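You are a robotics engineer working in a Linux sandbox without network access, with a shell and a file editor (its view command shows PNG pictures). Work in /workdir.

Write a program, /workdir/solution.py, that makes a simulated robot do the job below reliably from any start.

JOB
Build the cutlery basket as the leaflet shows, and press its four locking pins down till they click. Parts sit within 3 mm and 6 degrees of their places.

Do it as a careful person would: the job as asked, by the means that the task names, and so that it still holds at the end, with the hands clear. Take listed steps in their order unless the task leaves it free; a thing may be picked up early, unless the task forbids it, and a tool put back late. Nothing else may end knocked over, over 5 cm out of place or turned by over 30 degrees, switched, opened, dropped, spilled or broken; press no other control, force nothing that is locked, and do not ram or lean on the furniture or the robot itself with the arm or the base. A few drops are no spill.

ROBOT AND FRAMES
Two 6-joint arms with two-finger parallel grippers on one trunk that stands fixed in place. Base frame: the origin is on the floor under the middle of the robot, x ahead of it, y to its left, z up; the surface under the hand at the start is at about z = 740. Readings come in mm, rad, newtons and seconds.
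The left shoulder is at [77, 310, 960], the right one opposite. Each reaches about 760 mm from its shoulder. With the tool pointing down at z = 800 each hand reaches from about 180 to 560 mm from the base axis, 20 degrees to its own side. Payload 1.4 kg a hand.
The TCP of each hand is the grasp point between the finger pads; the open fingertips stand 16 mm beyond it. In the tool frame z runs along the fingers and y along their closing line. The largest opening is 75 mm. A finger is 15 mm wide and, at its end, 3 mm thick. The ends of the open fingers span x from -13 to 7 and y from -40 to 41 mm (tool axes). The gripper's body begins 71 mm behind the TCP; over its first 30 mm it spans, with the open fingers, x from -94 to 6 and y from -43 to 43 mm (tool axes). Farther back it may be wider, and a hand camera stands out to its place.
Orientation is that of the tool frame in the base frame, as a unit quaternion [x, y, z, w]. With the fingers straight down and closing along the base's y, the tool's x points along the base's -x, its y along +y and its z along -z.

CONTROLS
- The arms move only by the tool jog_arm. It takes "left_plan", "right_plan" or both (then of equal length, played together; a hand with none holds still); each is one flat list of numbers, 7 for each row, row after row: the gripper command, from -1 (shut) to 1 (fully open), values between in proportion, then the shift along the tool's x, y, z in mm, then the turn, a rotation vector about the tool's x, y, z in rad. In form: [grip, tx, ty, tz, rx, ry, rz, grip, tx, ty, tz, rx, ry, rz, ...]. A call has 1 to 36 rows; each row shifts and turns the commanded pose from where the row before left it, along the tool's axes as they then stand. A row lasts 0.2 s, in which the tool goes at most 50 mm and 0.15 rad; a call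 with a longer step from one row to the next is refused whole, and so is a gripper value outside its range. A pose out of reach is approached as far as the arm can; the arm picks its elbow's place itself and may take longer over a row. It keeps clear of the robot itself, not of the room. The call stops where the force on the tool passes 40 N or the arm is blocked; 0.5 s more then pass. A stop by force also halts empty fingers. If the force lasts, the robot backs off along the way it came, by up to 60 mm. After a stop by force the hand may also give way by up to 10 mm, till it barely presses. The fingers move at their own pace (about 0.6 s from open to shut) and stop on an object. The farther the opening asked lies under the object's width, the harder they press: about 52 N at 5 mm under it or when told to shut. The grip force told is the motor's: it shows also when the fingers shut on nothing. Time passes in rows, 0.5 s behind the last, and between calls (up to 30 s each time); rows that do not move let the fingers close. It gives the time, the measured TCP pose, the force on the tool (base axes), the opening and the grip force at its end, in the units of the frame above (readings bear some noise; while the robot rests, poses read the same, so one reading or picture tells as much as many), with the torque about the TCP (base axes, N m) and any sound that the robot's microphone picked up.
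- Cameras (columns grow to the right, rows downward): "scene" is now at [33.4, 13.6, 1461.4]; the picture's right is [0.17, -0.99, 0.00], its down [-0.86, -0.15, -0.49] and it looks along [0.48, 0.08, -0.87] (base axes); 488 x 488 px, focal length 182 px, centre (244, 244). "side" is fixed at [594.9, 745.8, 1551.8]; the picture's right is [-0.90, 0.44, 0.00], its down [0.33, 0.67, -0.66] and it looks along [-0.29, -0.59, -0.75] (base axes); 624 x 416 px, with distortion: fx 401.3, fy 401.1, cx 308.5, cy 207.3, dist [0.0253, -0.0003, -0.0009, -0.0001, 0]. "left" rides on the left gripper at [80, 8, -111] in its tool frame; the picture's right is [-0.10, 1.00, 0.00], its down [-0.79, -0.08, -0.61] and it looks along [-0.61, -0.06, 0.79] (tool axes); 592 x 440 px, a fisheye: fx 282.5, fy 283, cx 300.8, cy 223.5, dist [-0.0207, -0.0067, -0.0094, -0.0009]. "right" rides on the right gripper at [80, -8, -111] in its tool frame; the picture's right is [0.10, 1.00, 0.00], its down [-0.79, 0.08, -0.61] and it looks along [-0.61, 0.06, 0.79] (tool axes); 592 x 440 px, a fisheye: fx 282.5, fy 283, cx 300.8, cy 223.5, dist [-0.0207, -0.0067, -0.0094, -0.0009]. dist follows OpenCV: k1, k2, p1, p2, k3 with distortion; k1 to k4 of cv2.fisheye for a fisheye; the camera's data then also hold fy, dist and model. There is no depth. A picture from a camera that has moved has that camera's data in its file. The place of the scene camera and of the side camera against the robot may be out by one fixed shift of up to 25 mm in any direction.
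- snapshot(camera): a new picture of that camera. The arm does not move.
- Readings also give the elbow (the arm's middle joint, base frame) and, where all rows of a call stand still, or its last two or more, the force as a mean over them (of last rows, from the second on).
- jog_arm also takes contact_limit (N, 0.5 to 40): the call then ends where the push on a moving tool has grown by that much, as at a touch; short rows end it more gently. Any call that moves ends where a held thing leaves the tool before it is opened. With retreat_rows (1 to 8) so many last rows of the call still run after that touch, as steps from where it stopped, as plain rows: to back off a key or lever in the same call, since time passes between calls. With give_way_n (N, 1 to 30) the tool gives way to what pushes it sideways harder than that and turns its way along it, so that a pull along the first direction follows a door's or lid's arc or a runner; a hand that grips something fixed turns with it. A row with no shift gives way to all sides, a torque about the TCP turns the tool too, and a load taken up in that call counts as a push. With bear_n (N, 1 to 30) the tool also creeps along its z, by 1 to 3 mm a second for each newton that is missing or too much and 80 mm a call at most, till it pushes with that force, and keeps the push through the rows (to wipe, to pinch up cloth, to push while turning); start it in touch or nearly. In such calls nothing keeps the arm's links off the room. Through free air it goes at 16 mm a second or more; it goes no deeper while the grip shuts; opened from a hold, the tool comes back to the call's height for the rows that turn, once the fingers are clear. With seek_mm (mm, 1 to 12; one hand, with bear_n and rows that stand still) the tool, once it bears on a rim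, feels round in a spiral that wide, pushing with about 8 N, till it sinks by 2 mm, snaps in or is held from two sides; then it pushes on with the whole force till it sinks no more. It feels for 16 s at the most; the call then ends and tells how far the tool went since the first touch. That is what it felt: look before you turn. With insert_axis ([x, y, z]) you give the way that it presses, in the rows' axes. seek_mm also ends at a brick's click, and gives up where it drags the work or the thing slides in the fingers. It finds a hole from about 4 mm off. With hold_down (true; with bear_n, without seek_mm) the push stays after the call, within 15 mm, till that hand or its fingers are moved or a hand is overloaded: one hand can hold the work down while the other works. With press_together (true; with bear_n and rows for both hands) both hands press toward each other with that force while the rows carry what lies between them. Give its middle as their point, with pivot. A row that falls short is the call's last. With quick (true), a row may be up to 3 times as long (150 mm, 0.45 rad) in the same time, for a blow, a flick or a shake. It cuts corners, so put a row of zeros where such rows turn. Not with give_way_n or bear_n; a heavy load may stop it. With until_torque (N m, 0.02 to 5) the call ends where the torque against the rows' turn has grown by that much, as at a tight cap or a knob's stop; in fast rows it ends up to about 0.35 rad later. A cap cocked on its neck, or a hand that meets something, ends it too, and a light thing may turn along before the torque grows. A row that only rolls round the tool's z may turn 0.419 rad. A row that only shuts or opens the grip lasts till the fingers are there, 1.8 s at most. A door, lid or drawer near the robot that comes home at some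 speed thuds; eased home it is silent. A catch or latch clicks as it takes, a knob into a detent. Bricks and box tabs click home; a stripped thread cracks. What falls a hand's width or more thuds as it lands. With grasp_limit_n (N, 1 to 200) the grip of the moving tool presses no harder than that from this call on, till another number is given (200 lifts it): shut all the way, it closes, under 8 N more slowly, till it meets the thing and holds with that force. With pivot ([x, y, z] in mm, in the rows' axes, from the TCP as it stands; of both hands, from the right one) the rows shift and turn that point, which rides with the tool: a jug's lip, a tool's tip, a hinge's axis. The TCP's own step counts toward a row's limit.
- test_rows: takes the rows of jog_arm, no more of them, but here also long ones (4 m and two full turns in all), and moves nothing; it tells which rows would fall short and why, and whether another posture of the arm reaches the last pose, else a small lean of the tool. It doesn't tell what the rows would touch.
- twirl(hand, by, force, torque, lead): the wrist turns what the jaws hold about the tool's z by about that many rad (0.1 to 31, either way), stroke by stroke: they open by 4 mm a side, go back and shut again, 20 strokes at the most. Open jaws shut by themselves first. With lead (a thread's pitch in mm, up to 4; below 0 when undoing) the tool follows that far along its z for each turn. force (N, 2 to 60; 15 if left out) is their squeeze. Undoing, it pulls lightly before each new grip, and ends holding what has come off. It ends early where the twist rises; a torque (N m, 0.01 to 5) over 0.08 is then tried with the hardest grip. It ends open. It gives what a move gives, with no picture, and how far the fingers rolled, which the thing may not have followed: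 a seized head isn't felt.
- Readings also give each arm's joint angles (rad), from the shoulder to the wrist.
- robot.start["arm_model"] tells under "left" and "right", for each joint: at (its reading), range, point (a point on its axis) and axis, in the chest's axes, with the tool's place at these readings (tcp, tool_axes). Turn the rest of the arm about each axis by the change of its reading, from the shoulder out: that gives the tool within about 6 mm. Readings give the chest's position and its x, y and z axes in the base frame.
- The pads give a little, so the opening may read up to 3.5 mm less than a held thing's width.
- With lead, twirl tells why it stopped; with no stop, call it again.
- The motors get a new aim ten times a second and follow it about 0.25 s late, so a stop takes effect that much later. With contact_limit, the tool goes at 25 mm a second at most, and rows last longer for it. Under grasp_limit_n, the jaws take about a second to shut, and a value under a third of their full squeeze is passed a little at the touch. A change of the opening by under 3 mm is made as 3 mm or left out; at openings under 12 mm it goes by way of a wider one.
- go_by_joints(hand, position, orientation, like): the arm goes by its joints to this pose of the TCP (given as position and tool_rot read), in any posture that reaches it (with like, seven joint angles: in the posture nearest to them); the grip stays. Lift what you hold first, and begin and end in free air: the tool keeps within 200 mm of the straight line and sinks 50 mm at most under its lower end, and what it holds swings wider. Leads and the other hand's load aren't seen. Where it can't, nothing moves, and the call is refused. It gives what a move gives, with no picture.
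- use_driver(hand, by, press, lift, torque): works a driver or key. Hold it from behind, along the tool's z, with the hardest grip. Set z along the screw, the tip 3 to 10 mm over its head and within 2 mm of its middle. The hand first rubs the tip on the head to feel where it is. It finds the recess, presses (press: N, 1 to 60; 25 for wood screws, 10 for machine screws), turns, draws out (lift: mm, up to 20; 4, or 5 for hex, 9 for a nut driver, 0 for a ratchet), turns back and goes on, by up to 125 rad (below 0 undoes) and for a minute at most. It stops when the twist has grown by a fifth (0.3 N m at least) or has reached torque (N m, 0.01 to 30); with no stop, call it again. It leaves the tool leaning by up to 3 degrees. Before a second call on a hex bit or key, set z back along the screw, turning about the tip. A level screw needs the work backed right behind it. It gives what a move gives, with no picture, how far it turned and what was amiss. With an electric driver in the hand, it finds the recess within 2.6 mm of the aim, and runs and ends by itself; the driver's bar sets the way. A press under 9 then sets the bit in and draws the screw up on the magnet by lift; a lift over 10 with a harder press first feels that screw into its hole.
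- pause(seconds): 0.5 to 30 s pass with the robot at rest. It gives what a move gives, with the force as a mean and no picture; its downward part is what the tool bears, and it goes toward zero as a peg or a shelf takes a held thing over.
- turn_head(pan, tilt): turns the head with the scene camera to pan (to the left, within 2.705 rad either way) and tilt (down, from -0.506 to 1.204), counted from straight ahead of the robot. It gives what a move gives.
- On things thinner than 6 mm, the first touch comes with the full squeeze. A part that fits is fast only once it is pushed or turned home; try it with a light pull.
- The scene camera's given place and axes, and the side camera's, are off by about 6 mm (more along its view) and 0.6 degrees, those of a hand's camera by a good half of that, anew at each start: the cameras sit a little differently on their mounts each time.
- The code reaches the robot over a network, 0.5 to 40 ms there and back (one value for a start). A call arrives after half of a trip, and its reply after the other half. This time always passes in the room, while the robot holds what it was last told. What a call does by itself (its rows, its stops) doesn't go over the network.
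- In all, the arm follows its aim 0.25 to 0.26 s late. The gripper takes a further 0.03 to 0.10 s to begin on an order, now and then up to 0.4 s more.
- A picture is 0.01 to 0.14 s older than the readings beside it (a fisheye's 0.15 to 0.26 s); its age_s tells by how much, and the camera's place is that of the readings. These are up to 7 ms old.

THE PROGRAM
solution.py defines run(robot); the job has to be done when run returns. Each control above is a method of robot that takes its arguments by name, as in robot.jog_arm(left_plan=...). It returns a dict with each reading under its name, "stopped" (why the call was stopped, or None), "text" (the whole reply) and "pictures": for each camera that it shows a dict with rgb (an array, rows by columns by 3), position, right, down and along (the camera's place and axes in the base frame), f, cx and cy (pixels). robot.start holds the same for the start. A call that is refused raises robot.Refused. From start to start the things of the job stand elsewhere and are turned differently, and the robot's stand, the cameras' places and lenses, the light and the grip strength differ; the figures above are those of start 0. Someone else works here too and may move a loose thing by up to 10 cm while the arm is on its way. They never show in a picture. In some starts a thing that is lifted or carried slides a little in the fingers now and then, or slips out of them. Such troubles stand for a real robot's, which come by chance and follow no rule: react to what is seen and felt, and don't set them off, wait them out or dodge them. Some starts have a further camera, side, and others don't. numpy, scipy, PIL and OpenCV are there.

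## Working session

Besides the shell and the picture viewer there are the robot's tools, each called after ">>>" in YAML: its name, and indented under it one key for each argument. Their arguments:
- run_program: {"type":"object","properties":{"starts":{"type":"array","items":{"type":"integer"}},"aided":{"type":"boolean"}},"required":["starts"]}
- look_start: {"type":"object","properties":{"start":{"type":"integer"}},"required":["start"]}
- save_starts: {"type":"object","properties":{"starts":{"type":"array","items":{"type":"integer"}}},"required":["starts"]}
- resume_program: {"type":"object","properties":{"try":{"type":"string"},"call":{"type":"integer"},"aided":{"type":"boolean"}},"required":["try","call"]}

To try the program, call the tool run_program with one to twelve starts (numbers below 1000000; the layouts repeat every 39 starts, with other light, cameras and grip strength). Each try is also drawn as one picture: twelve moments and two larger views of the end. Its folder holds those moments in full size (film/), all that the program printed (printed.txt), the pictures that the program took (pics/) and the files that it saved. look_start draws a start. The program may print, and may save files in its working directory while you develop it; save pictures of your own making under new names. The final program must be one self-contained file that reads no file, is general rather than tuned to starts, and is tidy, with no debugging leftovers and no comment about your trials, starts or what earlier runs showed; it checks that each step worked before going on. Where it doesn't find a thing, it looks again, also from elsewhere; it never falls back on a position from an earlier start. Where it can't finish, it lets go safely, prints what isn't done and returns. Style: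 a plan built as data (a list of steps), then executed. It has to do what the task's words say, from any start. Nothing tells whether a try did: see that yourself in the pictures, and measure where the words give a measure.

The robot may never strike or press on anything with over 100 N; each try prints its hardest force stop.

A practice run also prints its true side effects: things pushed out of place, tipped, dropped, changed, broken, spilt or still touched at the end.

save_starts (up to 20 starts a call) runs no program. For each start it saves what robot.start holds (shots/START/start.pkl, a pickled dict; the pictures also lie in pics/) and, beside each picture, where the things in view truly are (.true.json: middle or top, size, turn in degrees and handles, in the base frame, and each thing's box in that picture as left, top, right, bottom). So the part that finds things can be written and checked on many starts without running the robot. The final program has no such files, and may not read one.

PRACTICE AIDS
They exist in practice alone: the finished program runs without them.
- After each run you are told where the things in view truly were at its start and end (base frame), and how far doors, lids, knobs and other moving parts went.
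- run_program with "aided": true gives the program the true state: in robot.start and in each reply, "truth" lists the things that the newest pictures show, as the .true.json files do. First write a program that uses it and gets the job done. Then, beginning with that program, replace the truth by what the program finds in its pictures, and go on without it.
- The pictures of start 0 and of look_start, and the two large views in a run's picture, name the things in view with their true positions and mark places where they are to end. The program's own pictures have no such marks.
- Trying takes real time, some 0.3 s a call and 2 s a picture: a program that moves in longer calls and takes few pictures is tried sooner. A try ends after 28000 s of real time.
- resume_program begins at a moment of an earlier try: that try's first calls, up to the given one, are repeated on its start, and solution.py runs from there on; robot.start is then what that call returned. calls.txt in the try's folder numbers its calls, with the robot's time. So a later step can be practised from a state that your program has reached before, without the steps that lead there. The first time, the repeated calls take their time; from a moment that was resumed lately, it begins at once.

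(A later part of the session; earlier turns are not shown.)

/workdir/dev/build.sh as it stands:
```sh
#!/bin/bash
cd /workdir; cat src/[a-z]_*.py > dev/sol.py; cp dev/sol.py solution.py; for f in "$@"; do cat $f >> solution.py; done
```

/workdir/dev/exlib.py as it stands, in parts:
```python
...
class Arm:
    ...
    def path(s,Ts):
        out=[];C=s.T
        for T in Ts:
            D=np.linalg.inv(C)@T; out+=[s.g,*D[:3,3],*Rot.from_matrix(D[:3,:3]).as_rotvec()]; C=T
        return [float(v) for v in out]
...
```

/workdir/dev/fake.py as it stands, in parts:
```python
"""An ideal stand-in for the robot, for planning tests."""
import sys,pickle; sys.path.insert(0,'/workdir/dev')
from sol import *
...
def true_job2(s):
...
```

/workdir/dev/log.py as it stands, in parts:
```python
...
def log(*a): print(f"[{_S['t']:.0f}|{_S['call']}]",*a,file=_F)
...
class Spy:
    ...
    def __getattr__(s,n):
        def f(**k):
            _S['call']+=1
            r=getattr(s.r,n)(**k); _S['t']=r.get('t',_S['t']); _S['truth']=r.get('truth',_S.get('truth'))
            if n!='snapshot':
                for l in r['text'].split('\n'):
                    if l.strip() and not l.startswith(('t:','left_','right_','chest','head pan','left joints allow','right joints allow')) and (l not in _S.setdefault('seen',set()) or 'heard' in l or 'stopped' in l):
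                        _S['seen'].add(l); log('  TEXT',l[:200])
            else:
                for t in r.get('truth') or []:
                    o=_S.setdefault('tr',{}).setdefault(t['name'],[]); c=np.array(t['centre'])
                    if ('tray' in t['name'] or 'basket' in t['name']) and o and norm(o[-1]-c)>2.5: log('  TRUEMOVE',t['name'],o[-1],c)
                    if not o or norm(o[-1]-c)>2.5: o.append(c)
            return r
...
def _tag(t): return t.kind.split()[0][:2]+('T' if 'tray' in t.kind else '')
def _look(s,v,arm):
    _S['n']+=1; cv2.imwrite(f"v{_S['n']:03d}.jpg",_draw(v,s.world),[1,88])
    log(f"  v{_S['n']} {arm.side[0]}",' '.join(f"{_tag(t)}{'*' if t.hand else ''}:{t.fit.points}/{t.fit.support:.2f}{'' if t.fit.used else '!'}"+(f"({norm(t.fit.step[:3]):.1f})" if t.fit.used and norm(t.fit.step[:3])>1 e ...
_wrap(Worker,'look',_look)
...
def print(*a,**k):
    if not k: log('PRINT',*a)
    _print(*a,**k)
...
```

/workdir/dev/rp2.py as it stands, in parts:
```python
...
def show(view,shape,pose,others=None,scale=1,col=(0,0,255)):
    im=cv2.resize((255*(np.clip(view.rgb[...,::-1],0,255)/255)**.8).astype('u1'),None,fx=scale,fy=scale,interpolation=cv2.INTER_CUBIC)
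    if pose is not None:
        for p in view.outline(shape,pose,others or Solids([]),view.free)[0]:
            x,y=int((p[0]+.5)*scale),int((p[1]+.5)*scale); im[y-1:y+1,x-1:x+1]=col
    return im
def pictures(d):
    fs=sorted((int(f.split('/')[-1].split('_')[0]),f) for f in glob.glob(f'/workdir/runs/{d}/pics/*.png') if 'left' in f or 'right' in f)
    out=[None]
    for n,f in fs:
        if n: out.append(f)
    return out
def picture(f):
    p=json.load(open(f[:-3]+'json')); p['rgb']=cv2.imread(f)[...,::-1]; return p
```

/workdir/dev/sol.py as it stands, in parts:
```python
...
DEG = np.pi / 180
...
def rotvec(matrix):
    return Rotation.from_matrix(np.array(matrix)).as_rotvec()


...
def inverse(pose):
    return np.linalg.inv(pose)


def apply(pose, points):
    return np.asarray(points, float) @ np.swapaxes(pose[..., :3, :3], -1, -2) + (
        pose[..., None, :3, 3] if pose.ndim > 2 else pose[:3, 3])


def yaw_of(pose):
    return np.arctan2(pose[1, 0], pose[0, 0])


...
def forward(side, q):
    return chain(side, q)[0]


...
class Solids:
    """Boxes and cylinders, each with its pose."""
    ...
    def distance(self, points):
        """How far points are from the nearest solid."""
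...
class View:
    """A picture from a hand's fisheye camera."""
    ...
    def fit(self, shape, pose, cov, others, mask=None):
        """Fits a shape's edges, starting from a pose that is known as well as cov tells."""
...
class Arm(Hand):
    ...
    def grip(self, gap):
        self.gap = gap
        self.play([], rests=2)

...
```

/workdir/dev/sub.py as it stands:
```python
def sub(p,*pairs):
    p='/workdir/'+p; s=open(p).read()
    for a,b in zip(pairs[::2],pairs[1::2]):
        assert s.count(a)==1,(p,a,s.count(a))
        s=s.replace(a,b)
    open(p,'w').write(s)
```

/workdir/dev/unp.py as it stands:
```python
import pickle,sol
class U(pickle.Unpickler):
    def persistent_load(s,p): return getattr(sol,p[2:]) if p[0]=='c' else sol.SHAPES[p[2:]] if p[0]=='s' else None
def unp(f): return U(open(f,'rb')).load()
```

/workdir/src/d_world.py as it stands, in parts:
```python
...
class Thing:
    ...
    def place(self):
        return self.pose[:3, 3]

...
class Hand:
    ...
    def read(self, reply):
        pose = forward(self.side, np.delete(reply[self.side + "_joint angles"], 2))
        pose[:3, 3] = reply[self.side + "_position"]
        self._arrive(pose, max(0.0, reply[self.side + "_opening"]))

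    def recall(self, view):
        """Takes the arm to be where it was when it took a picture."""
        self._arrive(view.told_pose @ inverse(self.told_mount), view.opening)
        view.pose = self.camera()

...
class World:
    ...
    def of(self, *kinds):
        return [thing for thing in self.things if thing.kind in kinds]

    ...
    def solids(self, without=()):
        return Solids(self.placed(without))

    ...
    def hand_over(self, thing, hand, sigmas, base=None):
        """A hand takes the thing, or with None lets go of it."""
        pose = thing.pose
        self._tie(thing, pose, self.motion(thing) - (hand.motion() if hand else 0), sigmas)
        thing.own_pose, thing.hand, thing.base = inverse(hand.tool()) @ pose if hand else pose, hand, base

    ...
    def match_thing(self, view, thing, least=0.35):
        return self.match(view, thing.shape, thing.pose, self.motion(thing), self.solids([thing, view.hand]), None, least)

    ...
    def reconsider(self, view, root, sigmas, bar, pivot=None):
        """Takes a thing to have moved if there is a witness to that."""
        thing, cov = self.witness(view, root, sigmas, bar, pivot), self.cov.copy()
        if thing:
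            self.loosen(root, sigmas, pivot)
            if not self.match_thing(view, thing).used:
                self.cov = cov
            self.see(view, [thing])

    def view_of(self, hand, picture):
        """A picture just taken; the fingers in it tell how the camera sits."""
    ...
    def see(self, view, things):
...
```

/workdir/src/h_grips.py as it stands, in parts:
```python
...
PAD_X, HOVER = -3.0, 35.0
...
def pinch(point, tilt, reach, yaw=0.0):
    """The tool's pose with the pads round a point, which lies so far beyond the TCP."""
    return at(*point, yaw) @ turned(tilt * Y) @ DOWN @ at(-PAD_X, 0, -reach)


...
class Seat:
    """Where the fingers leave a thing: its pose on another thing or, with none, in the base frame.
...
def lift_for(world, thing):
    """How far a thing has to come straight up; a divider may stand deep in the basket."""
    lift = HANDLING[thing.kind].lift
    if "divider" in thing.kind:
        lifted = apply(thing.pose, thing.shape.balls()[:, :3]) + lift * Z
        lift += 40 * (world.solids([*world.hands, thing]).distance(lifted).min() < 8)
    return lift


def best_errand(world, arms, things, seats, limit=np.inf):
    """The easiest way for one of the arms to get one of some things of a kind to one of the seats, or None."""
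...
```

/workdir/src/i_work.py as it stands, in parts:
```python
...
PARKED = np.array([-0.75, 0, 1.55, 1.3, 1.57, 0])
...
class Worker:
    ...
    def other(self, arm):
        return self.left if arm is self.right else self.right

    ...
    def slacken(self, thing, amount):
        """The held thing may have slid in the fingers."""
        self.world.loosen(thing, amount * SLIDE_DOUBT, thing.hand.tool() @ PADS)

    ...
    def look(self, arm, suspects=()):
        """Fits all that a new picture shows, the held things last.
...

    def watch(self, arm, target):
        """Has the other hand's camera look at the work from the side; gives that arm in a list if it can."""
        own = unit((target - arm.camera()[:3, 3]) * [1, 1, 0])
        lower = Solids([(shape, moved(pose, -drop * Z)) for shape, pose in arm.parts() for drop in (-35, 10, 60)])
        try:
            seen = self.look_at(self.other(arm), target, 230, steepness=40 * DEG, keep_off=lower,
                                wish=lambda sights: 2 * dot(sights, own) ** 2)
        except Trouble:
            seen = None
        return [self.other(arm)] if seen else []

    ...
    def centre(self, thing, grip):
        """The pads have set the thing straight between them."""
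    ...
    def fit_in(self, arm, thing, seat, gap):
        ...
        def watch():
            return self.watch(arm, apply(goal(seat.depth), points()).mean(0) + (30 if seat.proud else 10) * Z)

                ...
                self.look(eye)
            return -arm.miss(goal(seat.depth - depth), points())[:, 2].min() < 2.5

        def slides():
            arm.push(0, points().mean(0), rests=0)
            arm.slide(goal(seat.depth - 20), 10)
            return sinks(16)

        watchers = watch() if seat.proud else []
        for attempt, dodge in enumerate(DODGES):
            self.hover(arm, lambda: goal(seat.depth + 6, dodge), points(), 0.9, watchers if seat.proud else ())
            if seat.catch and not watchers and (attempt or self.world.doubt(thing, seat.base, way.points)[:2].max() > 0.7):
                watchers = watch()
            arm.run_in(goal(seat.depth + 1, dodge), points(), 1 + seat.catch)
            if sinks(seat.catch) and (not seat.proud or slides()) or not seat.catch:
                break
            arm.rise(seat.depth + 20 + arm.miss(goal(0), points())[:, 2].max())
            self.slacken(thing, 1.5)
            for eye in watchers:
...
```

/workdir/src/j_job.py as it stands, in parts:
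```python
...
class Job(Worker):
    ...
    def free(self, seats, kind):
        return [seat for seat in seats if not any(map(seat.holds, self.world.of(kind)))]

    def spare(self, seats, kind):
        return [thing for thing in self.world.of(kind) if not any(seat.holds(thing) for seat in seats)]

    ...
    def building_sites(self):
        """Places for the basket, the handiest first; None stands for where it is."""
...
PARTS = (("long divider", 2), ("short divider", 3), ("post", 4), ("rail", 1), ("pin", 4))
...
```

```bash
cd /workdir; cat > /tmp/e.py <<'E'
import sys; sys.path.insert(0,'/workdir/dev')
from sub import sub
sub('src/d_world.py','''            if not self.match_thing(view, thing).used:
                self.cov = cov
            self.see(view, [thing])
''','''            self.see(view, [thing])
            self.cov = self.cov if thing.fit.used else cov
''')
E
python3 /tmp/e.py; dev/build.sh; cd runs; for d in 018_start30 019_start5 020_start5 023_start46 023_start57; do ls $d/*.pkl 2>/dev/null | head -3 | tr '\n' ' '; echo; done; grep -n -A14 "FIT long" 023_start57/log.txt | sed -n '/t-e \[  0.  -13.4/,+14p' | cut -c1-220;  grep -A12 "t-e \[  0.2   0.3 -11.2" 023_start46/log.txt | cut -c1-220; grep -A16 "t-e \[ -1.1  -0.8 -19.4" 020_start5/log.txt | cut -c1-220
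```

```text
019_start5/job324.pkl 019_start5/job334.pkl 019_start5/job337.pkl 
020_start5/job100.pkl 020_start5/job247.pkl 020_start5/job270.pkl 
023_start46/job162.pkl 023_start46/job196.pkl 023_start46/job261.pkl 
023_start57/job46.pkl 
73-[265|95]   v35 l ba:267/0.65(2.4) ra:204/0.77(2.3) lo*:24/0.31! rel [-3.2 -1.2 99.7][-3.2  0.1 95.3] sd [2.  3.1 5.6] in [18.5  0.  67.4] t-e [  0.  -13.4 -10.5] tilt 1
74-[268|96]   run 0 [1.1 1.3 3. ] [0.9 1.3 3.3]
75-[268|97]   v36 l ba:263/0.66(1.4) lo*:24/0.38! rel [ 2.  -1.6 75.8][ 2.  -2.6 75.3] sd [2.  3.  5.6] in [18.5  0.  67.4] t-e [  0.6 -12.8 -10.5] tilt 0
76-[271|98]   run 0 [ 0.9 -0.1  1.1] [ 1.6 -0.1 -0.1]
77-[271|99]   v37 l ba:262/0.67(2.3) lo*:24/0.54! rel [ 2.1 -2.  73.6][ 2.1 -4.1 75.1] sd [2.  3.  5.6] in [18.5  0.  67.4] t-e [ -0.1 -13.   -9.3] tilt 1
78-[274|100]   run 0 [-1.6  0.6 -0. ] [-1.3  0.5 -1.6]
79-[274|101]   v38 l ba:262/0.67 lo*:24/0.53! rel [ 1.4  1.  73.6][ 1.4  0.3 74.9] sd [2.  3.  5.6] in [18.5  0.  67.4] t-e [  0.3 -13.7  -9.2] tilt 1
80-[276|102]   run 0 [-1.5  4.5  3. ] [-0.2  4.4 -1.2]
81-[276|103]   v39 l ba:261/0.67 lo*:24/0.40! rel [ 5.1  1.3 70.5][ 5.  -0.3 74.7] sd [2.  3.  5.6] in [18.5  0.  67.4] t-e [  0.2 -13.4  -9.6] tilt 1
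82-[280|104]   run 0 [ 2.  -2.4  0.7] [ 1.  -2.4  3.1]
83-[280|105]   v40 l ba:264/0.67 lo*:23/0.48! rel [-1.8 -1.9 77.4][-1.8 -1.5 74.6] sd [2.  3.  5.6] in [18.5  0.  67.4] t-e [  0.6 -13.2 -10. ] tilt 0
84-[285|107]   v41 r ba:184/0.64(3.1) lo*:114/0.58(2.0) lo:24/0.96(1.7) sh:25/0.32! sh:22/0.32! le:55/0.78(2.0) po:22/0.34! rel [-0.7 -3.2 66.8][-0.7  0.7 65.9] sd [1.  0.6 0.7] in [21.5  0.6 75.8] t-e [  0.2 -12.4  -0.3
85-[288|108]   run 10 [ 1.8 -7.2 -7.5] [ 0.1 -7.2 -2.5]
86-[290|109]   push 3 [443.2 -85.1 800.1] F [ 1.5 -1.   0.3]
--
[234|106]   v37 l ba:344/0.80(2.6) sh*:36/0.93(2.9) rel [ -7.7   3.3 105.2][-8.7  3.8 85.4] sd [0.9 0.5 2.1] in [ 9.2  0.1 71. ] t-e [  0.2   0.3 -11.2] tilt 7
[237|107]   run 0 [ 1.7 -0.4  0.3] [1.7 0.2 2.7]
[237|108]   v38 l ba:294/0.76 sh*:36/0.89(1.5) rel [-1.7  1.2 78.2][-1.7 -0.6 76.3] sd [0.7 0.4 2. ] in [ 9.6  0.4 72. ] t-e [ 1.1 -0.4 -9.3] tilt 2
[239|109]   run 0 [0.2 0.4 0.7] [0.2 0.6 0.5]
[239|110]   v39 l ba:282/0.77 sh*:34/0.94 rel [-0.4 -0.1 72. ][-0.4 -0.1 72.3] sd [0.6 0.3 1.9] in [ 9.7  0.5 72.4] t-e [ 2.2 -0.1 -9.1] tilt 1
[243|111]   run 10 [0.8 0.4 0.4] [0.8 0.  0.3]
[244|112]   push 3 [391.2  90.3 795.3] F [ 0.8 -1.1  0.6]
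[244|113]   v40 l ba:282/0.82(1.1) sh*:32/0.90 rel [-2.1  0.6 51.7][-2.1  0.4 49.2] sd [0.7 0.3 2.1] in [ 9.8  0.5 72.8] t-e [ 2.4 -0.7 -8.5] tilt 2
[245|114]   push 3 [391.6  90.2 795.1] F [ 1.  -0.3  0.5]
[249|116]   push 6 [389.9  89.4 752.4] F [-1.7  0.5 18.2]
[250|117]   push 0 [390.7  89.  753.2] F [-2.8  1.  12.4]
[253|118]   grip 24.0 24.0
[255|120]   v41 l ba:274/0.82(1.6) sh:55/0.92 rel [-0.2  0.2  2.4][-0.2 -0.1  1.8] sd [0.4 0.3 1. ]  t-e [ 0.6  0.7 -1.1] tilt 0
[415|190]   v63 l ba:274/0.74(2.0) ra:181/0.87(1.5) lo*:22/0.45! po:72/0.77(2.5) rel [-2.7  3.9 99.7][-2.7  5.6 97.2] sd [3.  2.  5.2] in [13.4 -0.  66.6] t-e [ -1.1  -0.8 -19.4] tilt 2
[417|191]   run 0 [ 0.9 -0.8  0.5] [ 0.9 -0.4  1. ]
[417|192]   RECON long divider [ -3.   -0.8 -15.6]
[417|192]   v64 l ba:258/0.75 lo*:26/0.58 rel [-3.7 -0.4 70. ][-4.   0.  57.3] sd [8.4 1.5 5.9] in [20.2 -0.4 80.9] t-e [ 0.9  0.1 -3.6] tilt 1
[420|193]   run 0 [ 1.5  1.4 -0.1] [1.3 2.3 0.4]
[420|194]   v65 l ba:269/0.74 lo*:26/0.74 rel [-0.6 -1.8 72.1][-0.6 -2.  74.1] sd [8.3 1.4 5.5] in [19.6 -0.3 80.8] t-e [ 1.5 -0.4 -4.1] tilt 1
[423|195]   run 0 [0.5 1.  0. ] [0.4 1.4 0.3]
[423|196]   v66 l ba:268/0.77 lo*:26/0.75 rel [-0.7 -0.8 74.8][-0.7 -1.5 74.7] sd [8.3 1.4 5.1] in [19.5 -0.2 80.9] t-e [ 1.5  0.1 -4.8] tilt 1
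[426|197]   run 0 [ 0.1 -0.4  1.3] [ 0.1 -0.3  1.8]
[426|198]   v67 l ba:266/0.76 lo*:26/0.76 rel [-0.1  0.5 71.6][-0.1  0.5 70.6] sd [8.2 1.4 4.8] in [19.4 -0.2 80.9] t-e [ 1.  -0.5 -4. ] tilt 1
[431|200]   v68 r ba:251/0.66(1.8) ra:122/0.92(1.5) lo*:95/0.96 rel [ 0.6  1.1 65.4][ 0.6  1.2 67.1] sd [0.3 0.3 0.5] in [19.9 -0.3 84.9] t-e [ 0.7 -0.9 -0.2] tilt 1
[434|201]   run 10 [0.2 0.3 1.1] [ 0.3 -0.1 -0. ]
[436|202]   push 3 [364.6 -15.4 791.7] F [ 0.7 -0.4  0.4]
[436|203]   v69 l ba:249/0.78 lo*:27/0.75 rel [-0.4 -0.2 47.7][-0.4  0.4 47.8] sd [1.  0.4 1.3] in [19.4 -0.4 85.2] t-e [0.3 0.3 0.3] tilt 1
[436|204]   v70 r ba:255/0.68 lo*:102/0.91 rel [-0.2 -0.2 48.4][-0.2  0.5 47.4] sd [0.3 0.3 0.5] in [19.4 -0.3 85.1] t-e [-0.   0.2  0.1] tilt 1
[437|205]   push 3 [364.6 -15.4 791.6] F [ 0.3 -0.2  0.4]
[441|207]   push 6 [363.6 -15.4 744.3] F [-0.1 -0.5 11. ]
```

```bash
cd /workdir/runs; sed -n '86,135p' 023_start57/log.txt | cut -c1-230; cd ../dev; cat > t37.py <<'E'
from rp2 import *
np.set_printoptions(precision=1,suppress=True,linewidth=200)
def test(d,job,kind,side,own,watch,inhand,tilt,pick=None):
    J=unp(f'/workdir/runs/{d}/job{job}.pkl'); w=J.world; P=pictures(d)
    arm=getattr(J,side); other=J.other(arm)
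    t=[t for t in w.of(kind) if (t.hand if pick is None else pick(t))][0]
    for o in w.of(kind):
        if o is not t and o.hand: w.hand_over(o,None,np.zeros(6)); o.lost=True
    class R:
        def snapshot(s,camera): return {'pictures':{camera:s.p}}
    J.robot=R(); arm.opening=3.3; other.opening=other.gap
    v=View(picture(P[own])); v.hand,v.opening=arm,3.3; arm.recall(v)
    w.hand_over(t,arm,np.zeros(6)); grip=pinch((inhand,0,64),tilt*DEG,6); t.own_pose=inverse(grip); J.centre(t,grip); J.slacken(t,1.5)
    print(d,'nominal',t.own_pose[:3,3])
    for n,a in [(own,arm)]+[(k,other if 'left' in P[k] and side=='right' or 'right' in P[k] and side=='left' else arm) for k in watch]:
        J.robot.p=picture(P[n]); view=J.look(a); e=inverse(grip)@inverse(t.own_pose)
        print('  v',n,t.fit.points,round(t.fit.support,2),t.fit.used,t.own_pose[:3,3],np.degrees(rotvec((t.own_pose@grip)[:3,:3])))
        cv2.imwrite(f'/tmp/w{n}.png',show(view,t.shape,t.pose,w.solids([t,a]),1))
test('023_start49',119,'long divider','left',19,[20],-12,-15,lambda t:t.base and t.base.kind=='basket')
test('023_start57',46,'long divider','left',40,[41],0,-15)
E
python3 t37.py; grep "TAKE long" ../runs/023_start57/log.txt | cut -c1-170
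```

```text
[290|109]   push 3 [443.2 -85.1 800.1] F [ 1.5 -1.   0.3]
[290|110]   v42 l ba:260/0.64(3.2) lo*:26/0.48! rel [-11.2  -1.7  59.1][-11.4   1.8  50.5] sd [1.1 1.3 1.6] in [21.4  0.5 76. ] t-e [ -0.4 -10.9  -1.8] tilt 1
[290|111]   v43 r ba:183/0.61 lo*:94/0.57 sh:27/0.30! sh:21/0.38! po:22/0.32! rel [-12.   -1.7  58.4][-12.1   1.6  50.5] sd [0.9 0.7 0.7] in [22.1  0.5 76. ] t-e [ -0.3 -11.7  -1.4] tilt 1
[291|112]   push 3 [444.5 -82.5 798.9] F [ 2.1 -1.2 -0.4]
[295|114]   push 6 [442.8 -84.  743.7] F [ 1.   2.8 10.3]
[296|115]   push 0 [443.4 -85.  745.4] F [1.9 2.4 6.7]
[299|116]   grip 24.0 24.3
[301|118]   TRUEMOVE cutlery basket [406. -95. 775.] [407. -99. 775.]
[301|118]   v44 r ba:306/0.65(1.8) lo:66/0.83(1.8) sh:21/0.34! po:22/0.26! rel [ 0.5  1.2 -0.3][0.5 0.1 0.9] sd [0.5 0.4 0.8]  t-e [-2.  -0.4  0.7] tilt 0
[301|119]   v45 l ba:228/0.63(2.1) lo:93/0.61(1.5) rel [0.8 0.4 0.5][ 0.8 -0.3  1.6] sd [0.4 0.4 0.6]  t-e [-1.3 -0.1 -0.1] tilt 0
[301|119] TAKE long divider left cost 1.8 at [500.8 121.5 745.7] tool z [0.26, 0.02, -0.97] phi -15 grip [-16.5   0.   69. ] 24.0 q [0.4 0.8 1.4 0.7 1.7 0.5]
[312|122]   v46 l ba:181/0.62(1.5) ra:33/0.66(3.2) lo:106/0.81 
[314|123]   run 0 [ 0.2 -1.7 -1.3] 
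[314|124]   v47 l ba:163/0.65(3.9) lo:75/0.94 
[319|125]   run 22 [ 1.4  0.8 -0.4] 
[320|126]   grip 0 3.2
[322|127] FIT long divider seat [377.8 -97.6 744.8] basket
[327|129]   v48 l ba:258/0.71(3.6) lo*:26/0.94 rel [ -5.1   0.7 102.8][-5.2  1.2 97.8] sd [0.6 2.6 4.3] in [ 1.2  0.1 71.5] t-e [-0.4  0.4 -1.3] tilt 1
[330|130]   run 0 [ 1.2 -1.3  3. ] [ 1.3 -1.3  5.1]
[330|131]   v49 l ba:232/0.73(2.0) lo*:27/0.62 rel [-1.1 -2.  76. ][-1.2 -3.6 72.7] sd [0.6 2.5 4. ] in [ 1.3  0.1 71.5] t-e [-0.2  0.1 -1.4] tilt 0
[332|132]   run 0 [ 0.3 -1.3  0.6] [ 1.7 -1.4  2.3]
[332|133]   v50 l ba:233/0.73 lo*:27/0.81 rel [-1.5 -0.5 73.9][-1.5 -1.5 72. ] sd [0.5 2.3 3.5] in [ 1.3  0.2 71.5] t-e [-0.9  0.6 -0.9] tilt 0
[335|134]   run 0 [-0.2 -0.   0.5] [-0.3 -0.   1. ]
[335|135]   v51 l ba:233/0.74 lo*:27/0.64 rel [ 0.2 -0.2 73.7][ 0.2 -0.3 73. ] sd [0.4 2.2 3.3] in [ 1.3  0.2 71.4] t-e [-0.4  0.1 -1.3] tilt 0
[343|137]   v52 r ba:142/0.66(1.1) lo*:60/0.78 sh:33/0.38! rel [ 0.4 -0.5 72.3][ 0.4 -0.6 73.6] sd [0.3 0.6 0.5] in [ 1.3  0.2 72.1] t-e [-1.1  0.1  0. ] tilt 0
[347|138]   run 10 [-0.3  0.1 -1.4] [-1.1  0.1 -1.3]
[348|139]   push 3 [377.6 -96.4 798.6] F [ 0.9 -1.9 -0.3]
[348|140]   v53 l ba:224/0.74 lo*:26/0.75 rel [-0.8 -0.3 54.2][-0.8  0.3 53.4] sd [0.3 1.  1.4] in [ 1.1  0.2 72.1] t-e [-0.5  0.1  0.2] tilt 1
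[348|141]   v54 r ba:199/0.70 lo*:52/0.95 sh:33/0.36! rel [-0.7 -0.2 54.7][-0.7  0.4 53.9] sd [0.3 0.6 0.5] in [ 0.9  0.2 71.6] t-e [-0.6  0.3 -0.3] tilt 1
[349|142]   push 3 [377.9 -96.5 799.3] F [ 1.8 -1.2  0.1]
[353|144]   push 6 [376.8 -98.  743.9] F [-1.3  1.2  9.4]
[355|145]   push 0 [377.2 -98.7 745.5] F [-0.2  0.4  5. ]
[357|146]   grip 24.0 24.3
[359|148]   v55 r ba:214/0.73 lo:72/0.86(1.2) sh:33/0.39! rel [0.4 0.9 0.4][0.4 0.1 1.7] sd [0.5 0.4 0.8]  t-e [-0.4 -1.  -0. ] tilt 0
[359|149]   v56 l ba:206/0.73(2.1) lo:106/0.75 rel [0.7 0.4 0.9][ 0.7 -0.   2.3] sd [0.3 0.3 0.6]  t-e [-0.2 -0.7 -0.5] tilt 0
[359|149] TAKE short divider left cost 2.1 at [491.7 301.1 746. ] tool z [0.26, 0.01, -0.96] phi -15 grip [-16.5   0.   69. ] 24.0 q [0.  0.6 1.7 0.5 1.6 0.1]
[373|152]   v57 l ba:64/0.65(2.9) sh:86/0.89 
[375|153]   run 0 [ 0.9 -1.6  1.1] 
[375|154]   v58 l ba:34/0.74(2.5) sh:73/0.94 
[378|155]   run 0 [-0.8  2.1 -0. ] 
[378|156]   v59 l ba:32/0.73(2.7) sh:105/0.81 
[380|157]   run 0 [-1.6  0.8 -1. ] 
[380|158]   v60 l ba:29/0.75(1.7) sh:89/0.86 
[383|159]   run 0 [ 0.3  0.6 -1.8] 
[383|160]   v61 l ba:41/0.71 sh:82/0.92 
[388|161]   run 22 [-0.6  0.1  0.2] 
[389|162]   grip 0 3.2
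[391|163] FIT short divider seat [411.5 -31.3 745.1] basket
[395|165]   v62 l ba:334/0.75(2.2) sh*:31/0.81 rel [ 0.1  1.9 99.5][ 0.1  3.3 98.9] sd [2.  0.5 3.2] in [ 1.4  0.2 70.5] t-e [-0.6  0.7 -0.3] tilt 1
[398|166]   run 0 [1.  0.  0.1] [ 1.  -0.8  1.1]
023_start49 nominal [ 2.   0.  70.9]
  v 19 26 0.5 False [ 2.   0.  70.9] [ 0. -0.  0.]
  v 20 58 0.78 True [19.8  0.2 85.2] [-0.3  6.  -0.5]
023_start57 nominal [13.6  0.  67.8]
  v 40 25 0.3 False [13.6  0.  67.8] [ 0. -0.  0.]
  v 41 120 0.87 True [11.6  0.8 82.8] [-0.2 14.1 -0.3]
[89|35] TAKE long divider left cost 2.6 at [496.5 167.8 745. ] tool z [0.5, 0.03, -0.87] phi -30 grip [-17.6   0.   67.7] 24.0 q [0.4 0.5 1.9 0.2 1.8 0.4]
[217|83] TAKE long divider left cost 2.7 at [504.2 154.5 756.2] tool z [0.5, 0.03, -0.87] phi -30 grip [-17.6   0.   67.7] 24.0 q [0.4 0.5 1.8 0.3 1.8 0.4]
[301|119] TAKE long divider left cost 1.8 at [500.8 121.5 745.7] tool z [0.26, 0.02, -0.97] phi -15 grip [-16.5   0.   69. ] 24.0 q [0.4 0.8 1.4 0.7 1.7 0.5]
```

```bash
cd /workdir; cat > /tmp/e.py <<'E'
import sys; sys.path.insert(0,'/workdir/dev')
from sub import sub
sub('src/i_work.py','''    def watch(self, arm, target):
        """Has the other hand's camera look at the work from the side; gives that arm in a list if it can."""
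''','''    def watch(self, arm, target, depth):
        """Has the other hand's camera look from the side at work that goes so deep; gives that arm in a list if it can."""
''','for drop in (-35, 10, 60)])','for drop in np.linspace(-35, depth + 15, 4)])',
'(30 if seat.proud else 10) * Z)','(30 if seat.proud else 10) * Z, seat.depth)',
'watchers = watch() if seat.proud else []','watchers = watch() if seat.proud or way.flat else []',
'0.9, watchers if seat.proud else ())','0.9, watchers)')
E
python3 /tmp/e.py; dev/build.sh; cd dev; cat > t38.py <<'E'
"""Plans for the dividers on true layouts."""
from fake import *
import time
for s in map(int,sys.argv[1:]):
    J=true_job2(s); w=J.world; t0=time.time()
    for t in w.of('long divider','short divider'): t.base=w.of('divider tray')[0]
    for a in J.arms: a.joints=PARKED; a.read({a.side+'_joint angles':np.insert(PARKED,2,0),a.side+'_position':forward(a.side,PARKED)[:3,3],a.side+'_opening':40})
    for site in J.building_sites():
        if site is None: break
        if best_errand(w,J.arms,[J.basket],[Seat(None,site)]): J.basket.own_pose=site; break
    out=[]
    for kind,n in PARTS[:2]:
        for i in range(n):
            seats=J.seats(kind); free=J.free(seats,kind); spare=J.spare(seats,kind)
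            e=best_errand(w,J.arms,spare,free[:1],14) or best_errand(w,J.arms,spare,free)
            if not e: out.append('NONE'); continue
            phi=round(np.degrees(np.arctan2(-e.grip[0,2],-e.grip[2,2]))); bite=76-apply(e.grip,(PAD_X,0,6))[2]
            out.append(f'{e.arm.side[0]}{e.cost:.1f}/{phi}/{bite:.0f}/{lift_for(w,e.thing)}')
            e.thing.own_pose=e.seat.pose; e.thing.base=J.basket
    print(s,J.basket.place[:2].round(),round(np.degrees(yaw_of(J.basket.pose))),*out,round(time.time()-t0),flush=True)
E
export OPENBLAS_NUM_THREADS=1; (python3 t38.py $(seq 0 2 38) > /tmp/a.txt 2>&1 &  python3 t38.py $(seq 1 2 38) > /tmp/b.txt 2>&1; wait); cat /tmp/a.txt /tmp/b.txt | sort -n
```

```text
0 [335.  51.] 90 l1.5/0/22/45 l1.4/0/22/45 l2.7/-15/22/45 l2.6/-15/22/45 l2.6/-15/22/45 9
1 [395. -43.] 0 l1.9/-15/22/45 l1.6/-15/22/45 l2.9/-30/22/45 l2.5/-15/22/45 l2.4/-15/22/45 4
2 [359.  27.] -168 l1.6/0/22/45 l1.4/0/22/45 l2.8/-15/22/45 l2.6/-15/22/45 l2.5/-15/22/45 3
3 [425. -37.] 0 l2.2/-15/22/45 l1.6/-15/22/45 l3.9/-30/22/45 l2.6/-15/22/45 l2.4/-15/22/45 7
4 [395. 112.] 0 l1.4/-15/22/45 l1.4/-15/22/45 l2.6/-15/22/45 l2.5/-15/22/45 l2.5/-15/22/45 2
5 [365.  44.] 0 l1.5/0/22/45 l1.4/0/22/45 l2.8/-15/22/45 l2.6/-15/22/45 l2.5/-15/22/45 1
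6 [410.  14.] 0 l1.6/-15/22/45 l1.5/-15/22/45 l2.9/-30/22/45 l2.5/-15/22/45 l2.4/-15/22/45 5
7 [395.  81.] 90 l1.7/-15/22/45 l1.6/-15/22/45 l2.4/-15/22/45 l2.3/-15/22/45 l2.3/-15/22/45 9
8 [351.  47.] 77 l1.6/0/22/45 l1.4/0/22/45 l2.3/-15/22/45 l2.4/-15/22/45 l2.7/-15/22/45 8
9 [455. -13.] 90 l2.6/-30/22/45 l1.7/-15/22/45 l3.0/-30/22/45 l2.6/-15/22/45 l2.4/-15/22/45 4
10 [440. -31.] 0 l2.4/-15/22/45 l1.7/-15/22/45 l4.7/-45/22/45 l2.8/-30/22/45 l2.5/-15/22/45 7
11 [455.  52.] 90 l2.1/-15/22/45 l1.7/-15/22/45 l2.6/-30/22/45 l2.5/-15/22/45 l2.4/-15/22/45 5
12 [335.  63.] 90 l1.4/0/22/45 l1.3/0/22/45 l2.7/-15/22/45 l2.6/-15/22/45 l2.6/-15/22/45 6
13 [365. 100.] 0 l1.4/0/22/85 l1.3/0/22/85 l2.8/-15/22/45 l2.7/-15/22/45 l2.6/-15/22/45 1
14 [365. -22.] 0 l1.7/-15/22/45 l1.5/-15/22/45 l2.6/-15/22/45 l2.5/-15/22/45 l2.4/-15/22/45 3
15 [410.  15.] 90 l1.7/-15/22/45 l1.6/-15/22/45 l2.6/-15/22/45 l2.5/-15/22/45 l2.4/-15/22/45 8
16 [455. -55.] 0 l2.7/-30/22/45 l1.9/-15/22/45 l5.5/-45/22/45 l2.8/-30/22/45 l2.5/-15/22/45 9
17 [365. -95.] 0 r1.7/-15/22/45 l1.7/-15/22/45 l3.3/-30/22/45 l2.5/-15/22/45 l2.4/-15/22/45 4
18 [410. -94.] 90 l2.6/-30/22/45 l1.9/-15/22/45 l5.4/-45/22/45 l2.8/-30/22/45 l2.5/-15/22/45 9
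19 [387.  89.] -174 l1.5/0/22/85 l1.4/0/22/85 l2.6/-15/22/45 l2.6/-15/22/45 l2.6/-15/22/45 1
20 [335. -36.] 90 l1.6/-15/22/45 l1.5/-15/22/45 l6.0/-30/12/45 l2.7/-15/22/45 l2.6/-15/22/45 7
21 [395. -52.] 0 l2.1/-15/22/45 l1.6/-15/22/45 l2.9/-30/22/45 l2.5/-15/22/45 l2.4/-15/22/45 9
22 [395.   9.] 0 l1.6/-15/22/45 l1.5/-15/22/45 l2.7/-15/22/45 l2.4/-15/22/45 l2.4/-15/22/45 6
23 [470. -24.] 90 l3.1/-30/22/45 l2.0/-15/22/45 l4.5/-45/22/45 l2.7/-30/22/45 l2.5/-15/22/45 7
24 [395.  29.] 0 l1.5/-15/22/45 l1.4/-15/22/45 l2.6/-15/22/45 l2.5/-15/22/45 l2.4/-15/22/45 9
25 [425. -10.] 0 l1.8/-15/22/45 l1.6/-15/22/45 l3.1/-30/22/45 l2.5/-15/22/45 l2.4/-15/22/45 3
26 [470.  59.] 90 l2.4/-15/22/45 l1.8/-15/22/45 l2.7/-30/22/45 l2.5/-15/22/45 l2.5/-15/22/45 4
27 [440.  49.] 0 l1.6/-15/22/45 l1.5/-15/22/45 l3.0/-30/22/45 l2.6/-15/22/45 l2.5/-15/22/45 10
28 [425.  32.] 0 l1.6/-15/22/45 l1.5/-15/22/45 l3.0/-30/22/45 l2.6/-15/22/45 l2.5/-15/22/45 8
29 [391. 108.] 173 l1.3/0/22/45 l1.4/0/22/45 l2.8/-15/22/45 l2.6/-15/22/45 l2.5/-15/22/45 3
30 [440. 150.] 0 l1.4/-15/22/45 l1.4/-15/22/45 l2.9/-15/22/45 l2.7/-15/22/45 l2.6/-15/22/45 6
31 [357. -19.] 91 l1.6/-15/22/45 l1.5/-15/22/45 l2.7/-15/22/45 l2.5/-15/22/45 l2.4/-15/22/45 10
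32 [380.  63.] 0 l1.5/-15/22/45 l1.4/-15/22/45 l2.6/-15/22/45 l2.4/-15/22/45 l2.4/-15/22/45 9
33 [395.  -1.] -87 l1.7/-15/22/45 l1.5/-15/22/45 l2.7/-15/22/45 l2.5/-15/22/45 l2.4/-15/22/45 9
34 [395. -43.] 90 l1.9/-15/22/45 l1.6/-15/22/45 l2.9/-30/22/45 l2.5/-15/22/45 l2.4/-15/22/45 8
35 [395. -90.] 90 l2.5/-30/22/45 l1.7/-15/22/45 l4.9/-45/22/45 l2.8/-30/22/45 l2.5/-15/22/45 9
36 [365.  29.] 0 l1.5/-15/22/45 l1.4/0/22/45 l2.6/-15/22/45 l2.4/-15/22/45 l2.3/-15/22/45 2
37 [410. -32.] 90 l2.0/-15/22/45 l1.6/-15/22/45 l2.8/-30/22/45 l2.5/-15/22/45 l2.4/-15/22/45 7
38 [335. -39.] 90 l1.6/-15/22/45 l1.5/-15/22/45 l6.0/-30/12/45 l2.7/-15/22/45 l2.6/-15/22/45 9
```

```bash
cd /workdir; cat > /tmp/e.py <<'E'
import sys; sys.path.insert(0,'/workdir/dev')
from sub import sub
sub('src/h_grips.py','''        lift += 40 * (world.solids([*world.hands, thing]).distance(lifted).min() < 8)
''','''        lift += 40 * (Solids([(basket.shape, basket.pose) for basket in world.of("basket")]).distance(lifted).min() < 8)
''')
E
python3 /tmp/e.py; dev/build.sh; cd dev; OPENBLAS_NUM_THREADS=1 python3 t38.py 13 19; cd ..; rm -rf old/src_b6; cp -r src old/src_b6; dev/build.sh dev/log.py; python3 -m pyflakes dev/sol.py 2>&1 | head; sed -n '/def look(self/,/return view/p' src/i_work.py
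```

```text
13 [365. 100.] 0 l1.4/0/22/45 l1.3/0/22/45 l2.8/-15/22/45 l2.7/-15/22/45 l2.6/-15/22/45 1
19 [387.  89.] -174 l1.5/0/22/45 l1.3/0/22/45 l2.6/-15/22/45 l2.6/-15/22/45 l2.6/-15/22/45 1
python3.13: No module named pyflakes
    def look(self, arm, suspects=()):
        """Fits all that a new picture shows, the held things last.

        Where a loose thing or one of the suspects seems to have moved, a second picture has to bear that out."""
        world, view = self.world, self.picture(arm)
        things = [thing for thing in world.things if not thing.hand and not thing.missing]
        rails = [rail for rail in world.of("rail") if rail in things and rail.base and rail.base.kind == "rail tray"]
        loose = [thing for thing in things if not thing.base and thing.kind in STRAY_DOUBTS] + rails + list(suspects)
        strays = [thing for thing in loose if norm(thing.place - view.pose[:3, 3]) < 380
                  and world.witness(view, thing, STRAY_DOUBTS[thing.kind], 0.62)]
        if strays:
            view = self.picture(arm)
        for thing in strays:
            world.reconsider(view, thing, STRAY_DOUBTS[thing.kind], 0.62)
        world.see(view, things)
        for thing in self.held(self.other(arm)):
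            if HANDLING[thing.kind].flat:
                world.reconsider(view, thing, 8 * SLIDE_DOUBT, 0.5, thing.hand.tool() @ PADS)
            world.see(view, [thing])
        for thing in self.held(arm):
            world.reconsider(view, thing, 8 * SLIDE_DOUBT, 0.42, arm.tool() @ PADS)
            world.see(view, [thing])
            if not HANDLING[thing.kind].flat and thing.fit.points > 25 and thing.fit.support < 0.35:
                self.try_cocked(view, thing)
        return view
```

```bash
cd /workdir; python3 - <<'E'
import sys; sys.path.insert(0,'/workdir/dev')
from sub import sub
sub('dev/log.py','def _look(s,v,arm):','def _look(s,v,arm,*a):','''log(f"  v{_S['n']} {arm.side[0]}",''','''log(f"  v{_S['n']}{'' if _S['pics']==_S['n'] else '/'+str(_S['pics'])} {arm.side[0]}",''',
'''            else:
                for t in r.get('truth')''','''            else:
                _S['pics']=_S.get('pics',0)+1
                for t in r.get('truth')''')
E
dev/build.sh dev/log.py; python3 -c "
import ast;ast.parse(open('/workdir/solution.py').read())"
```

```text
(no output)
```

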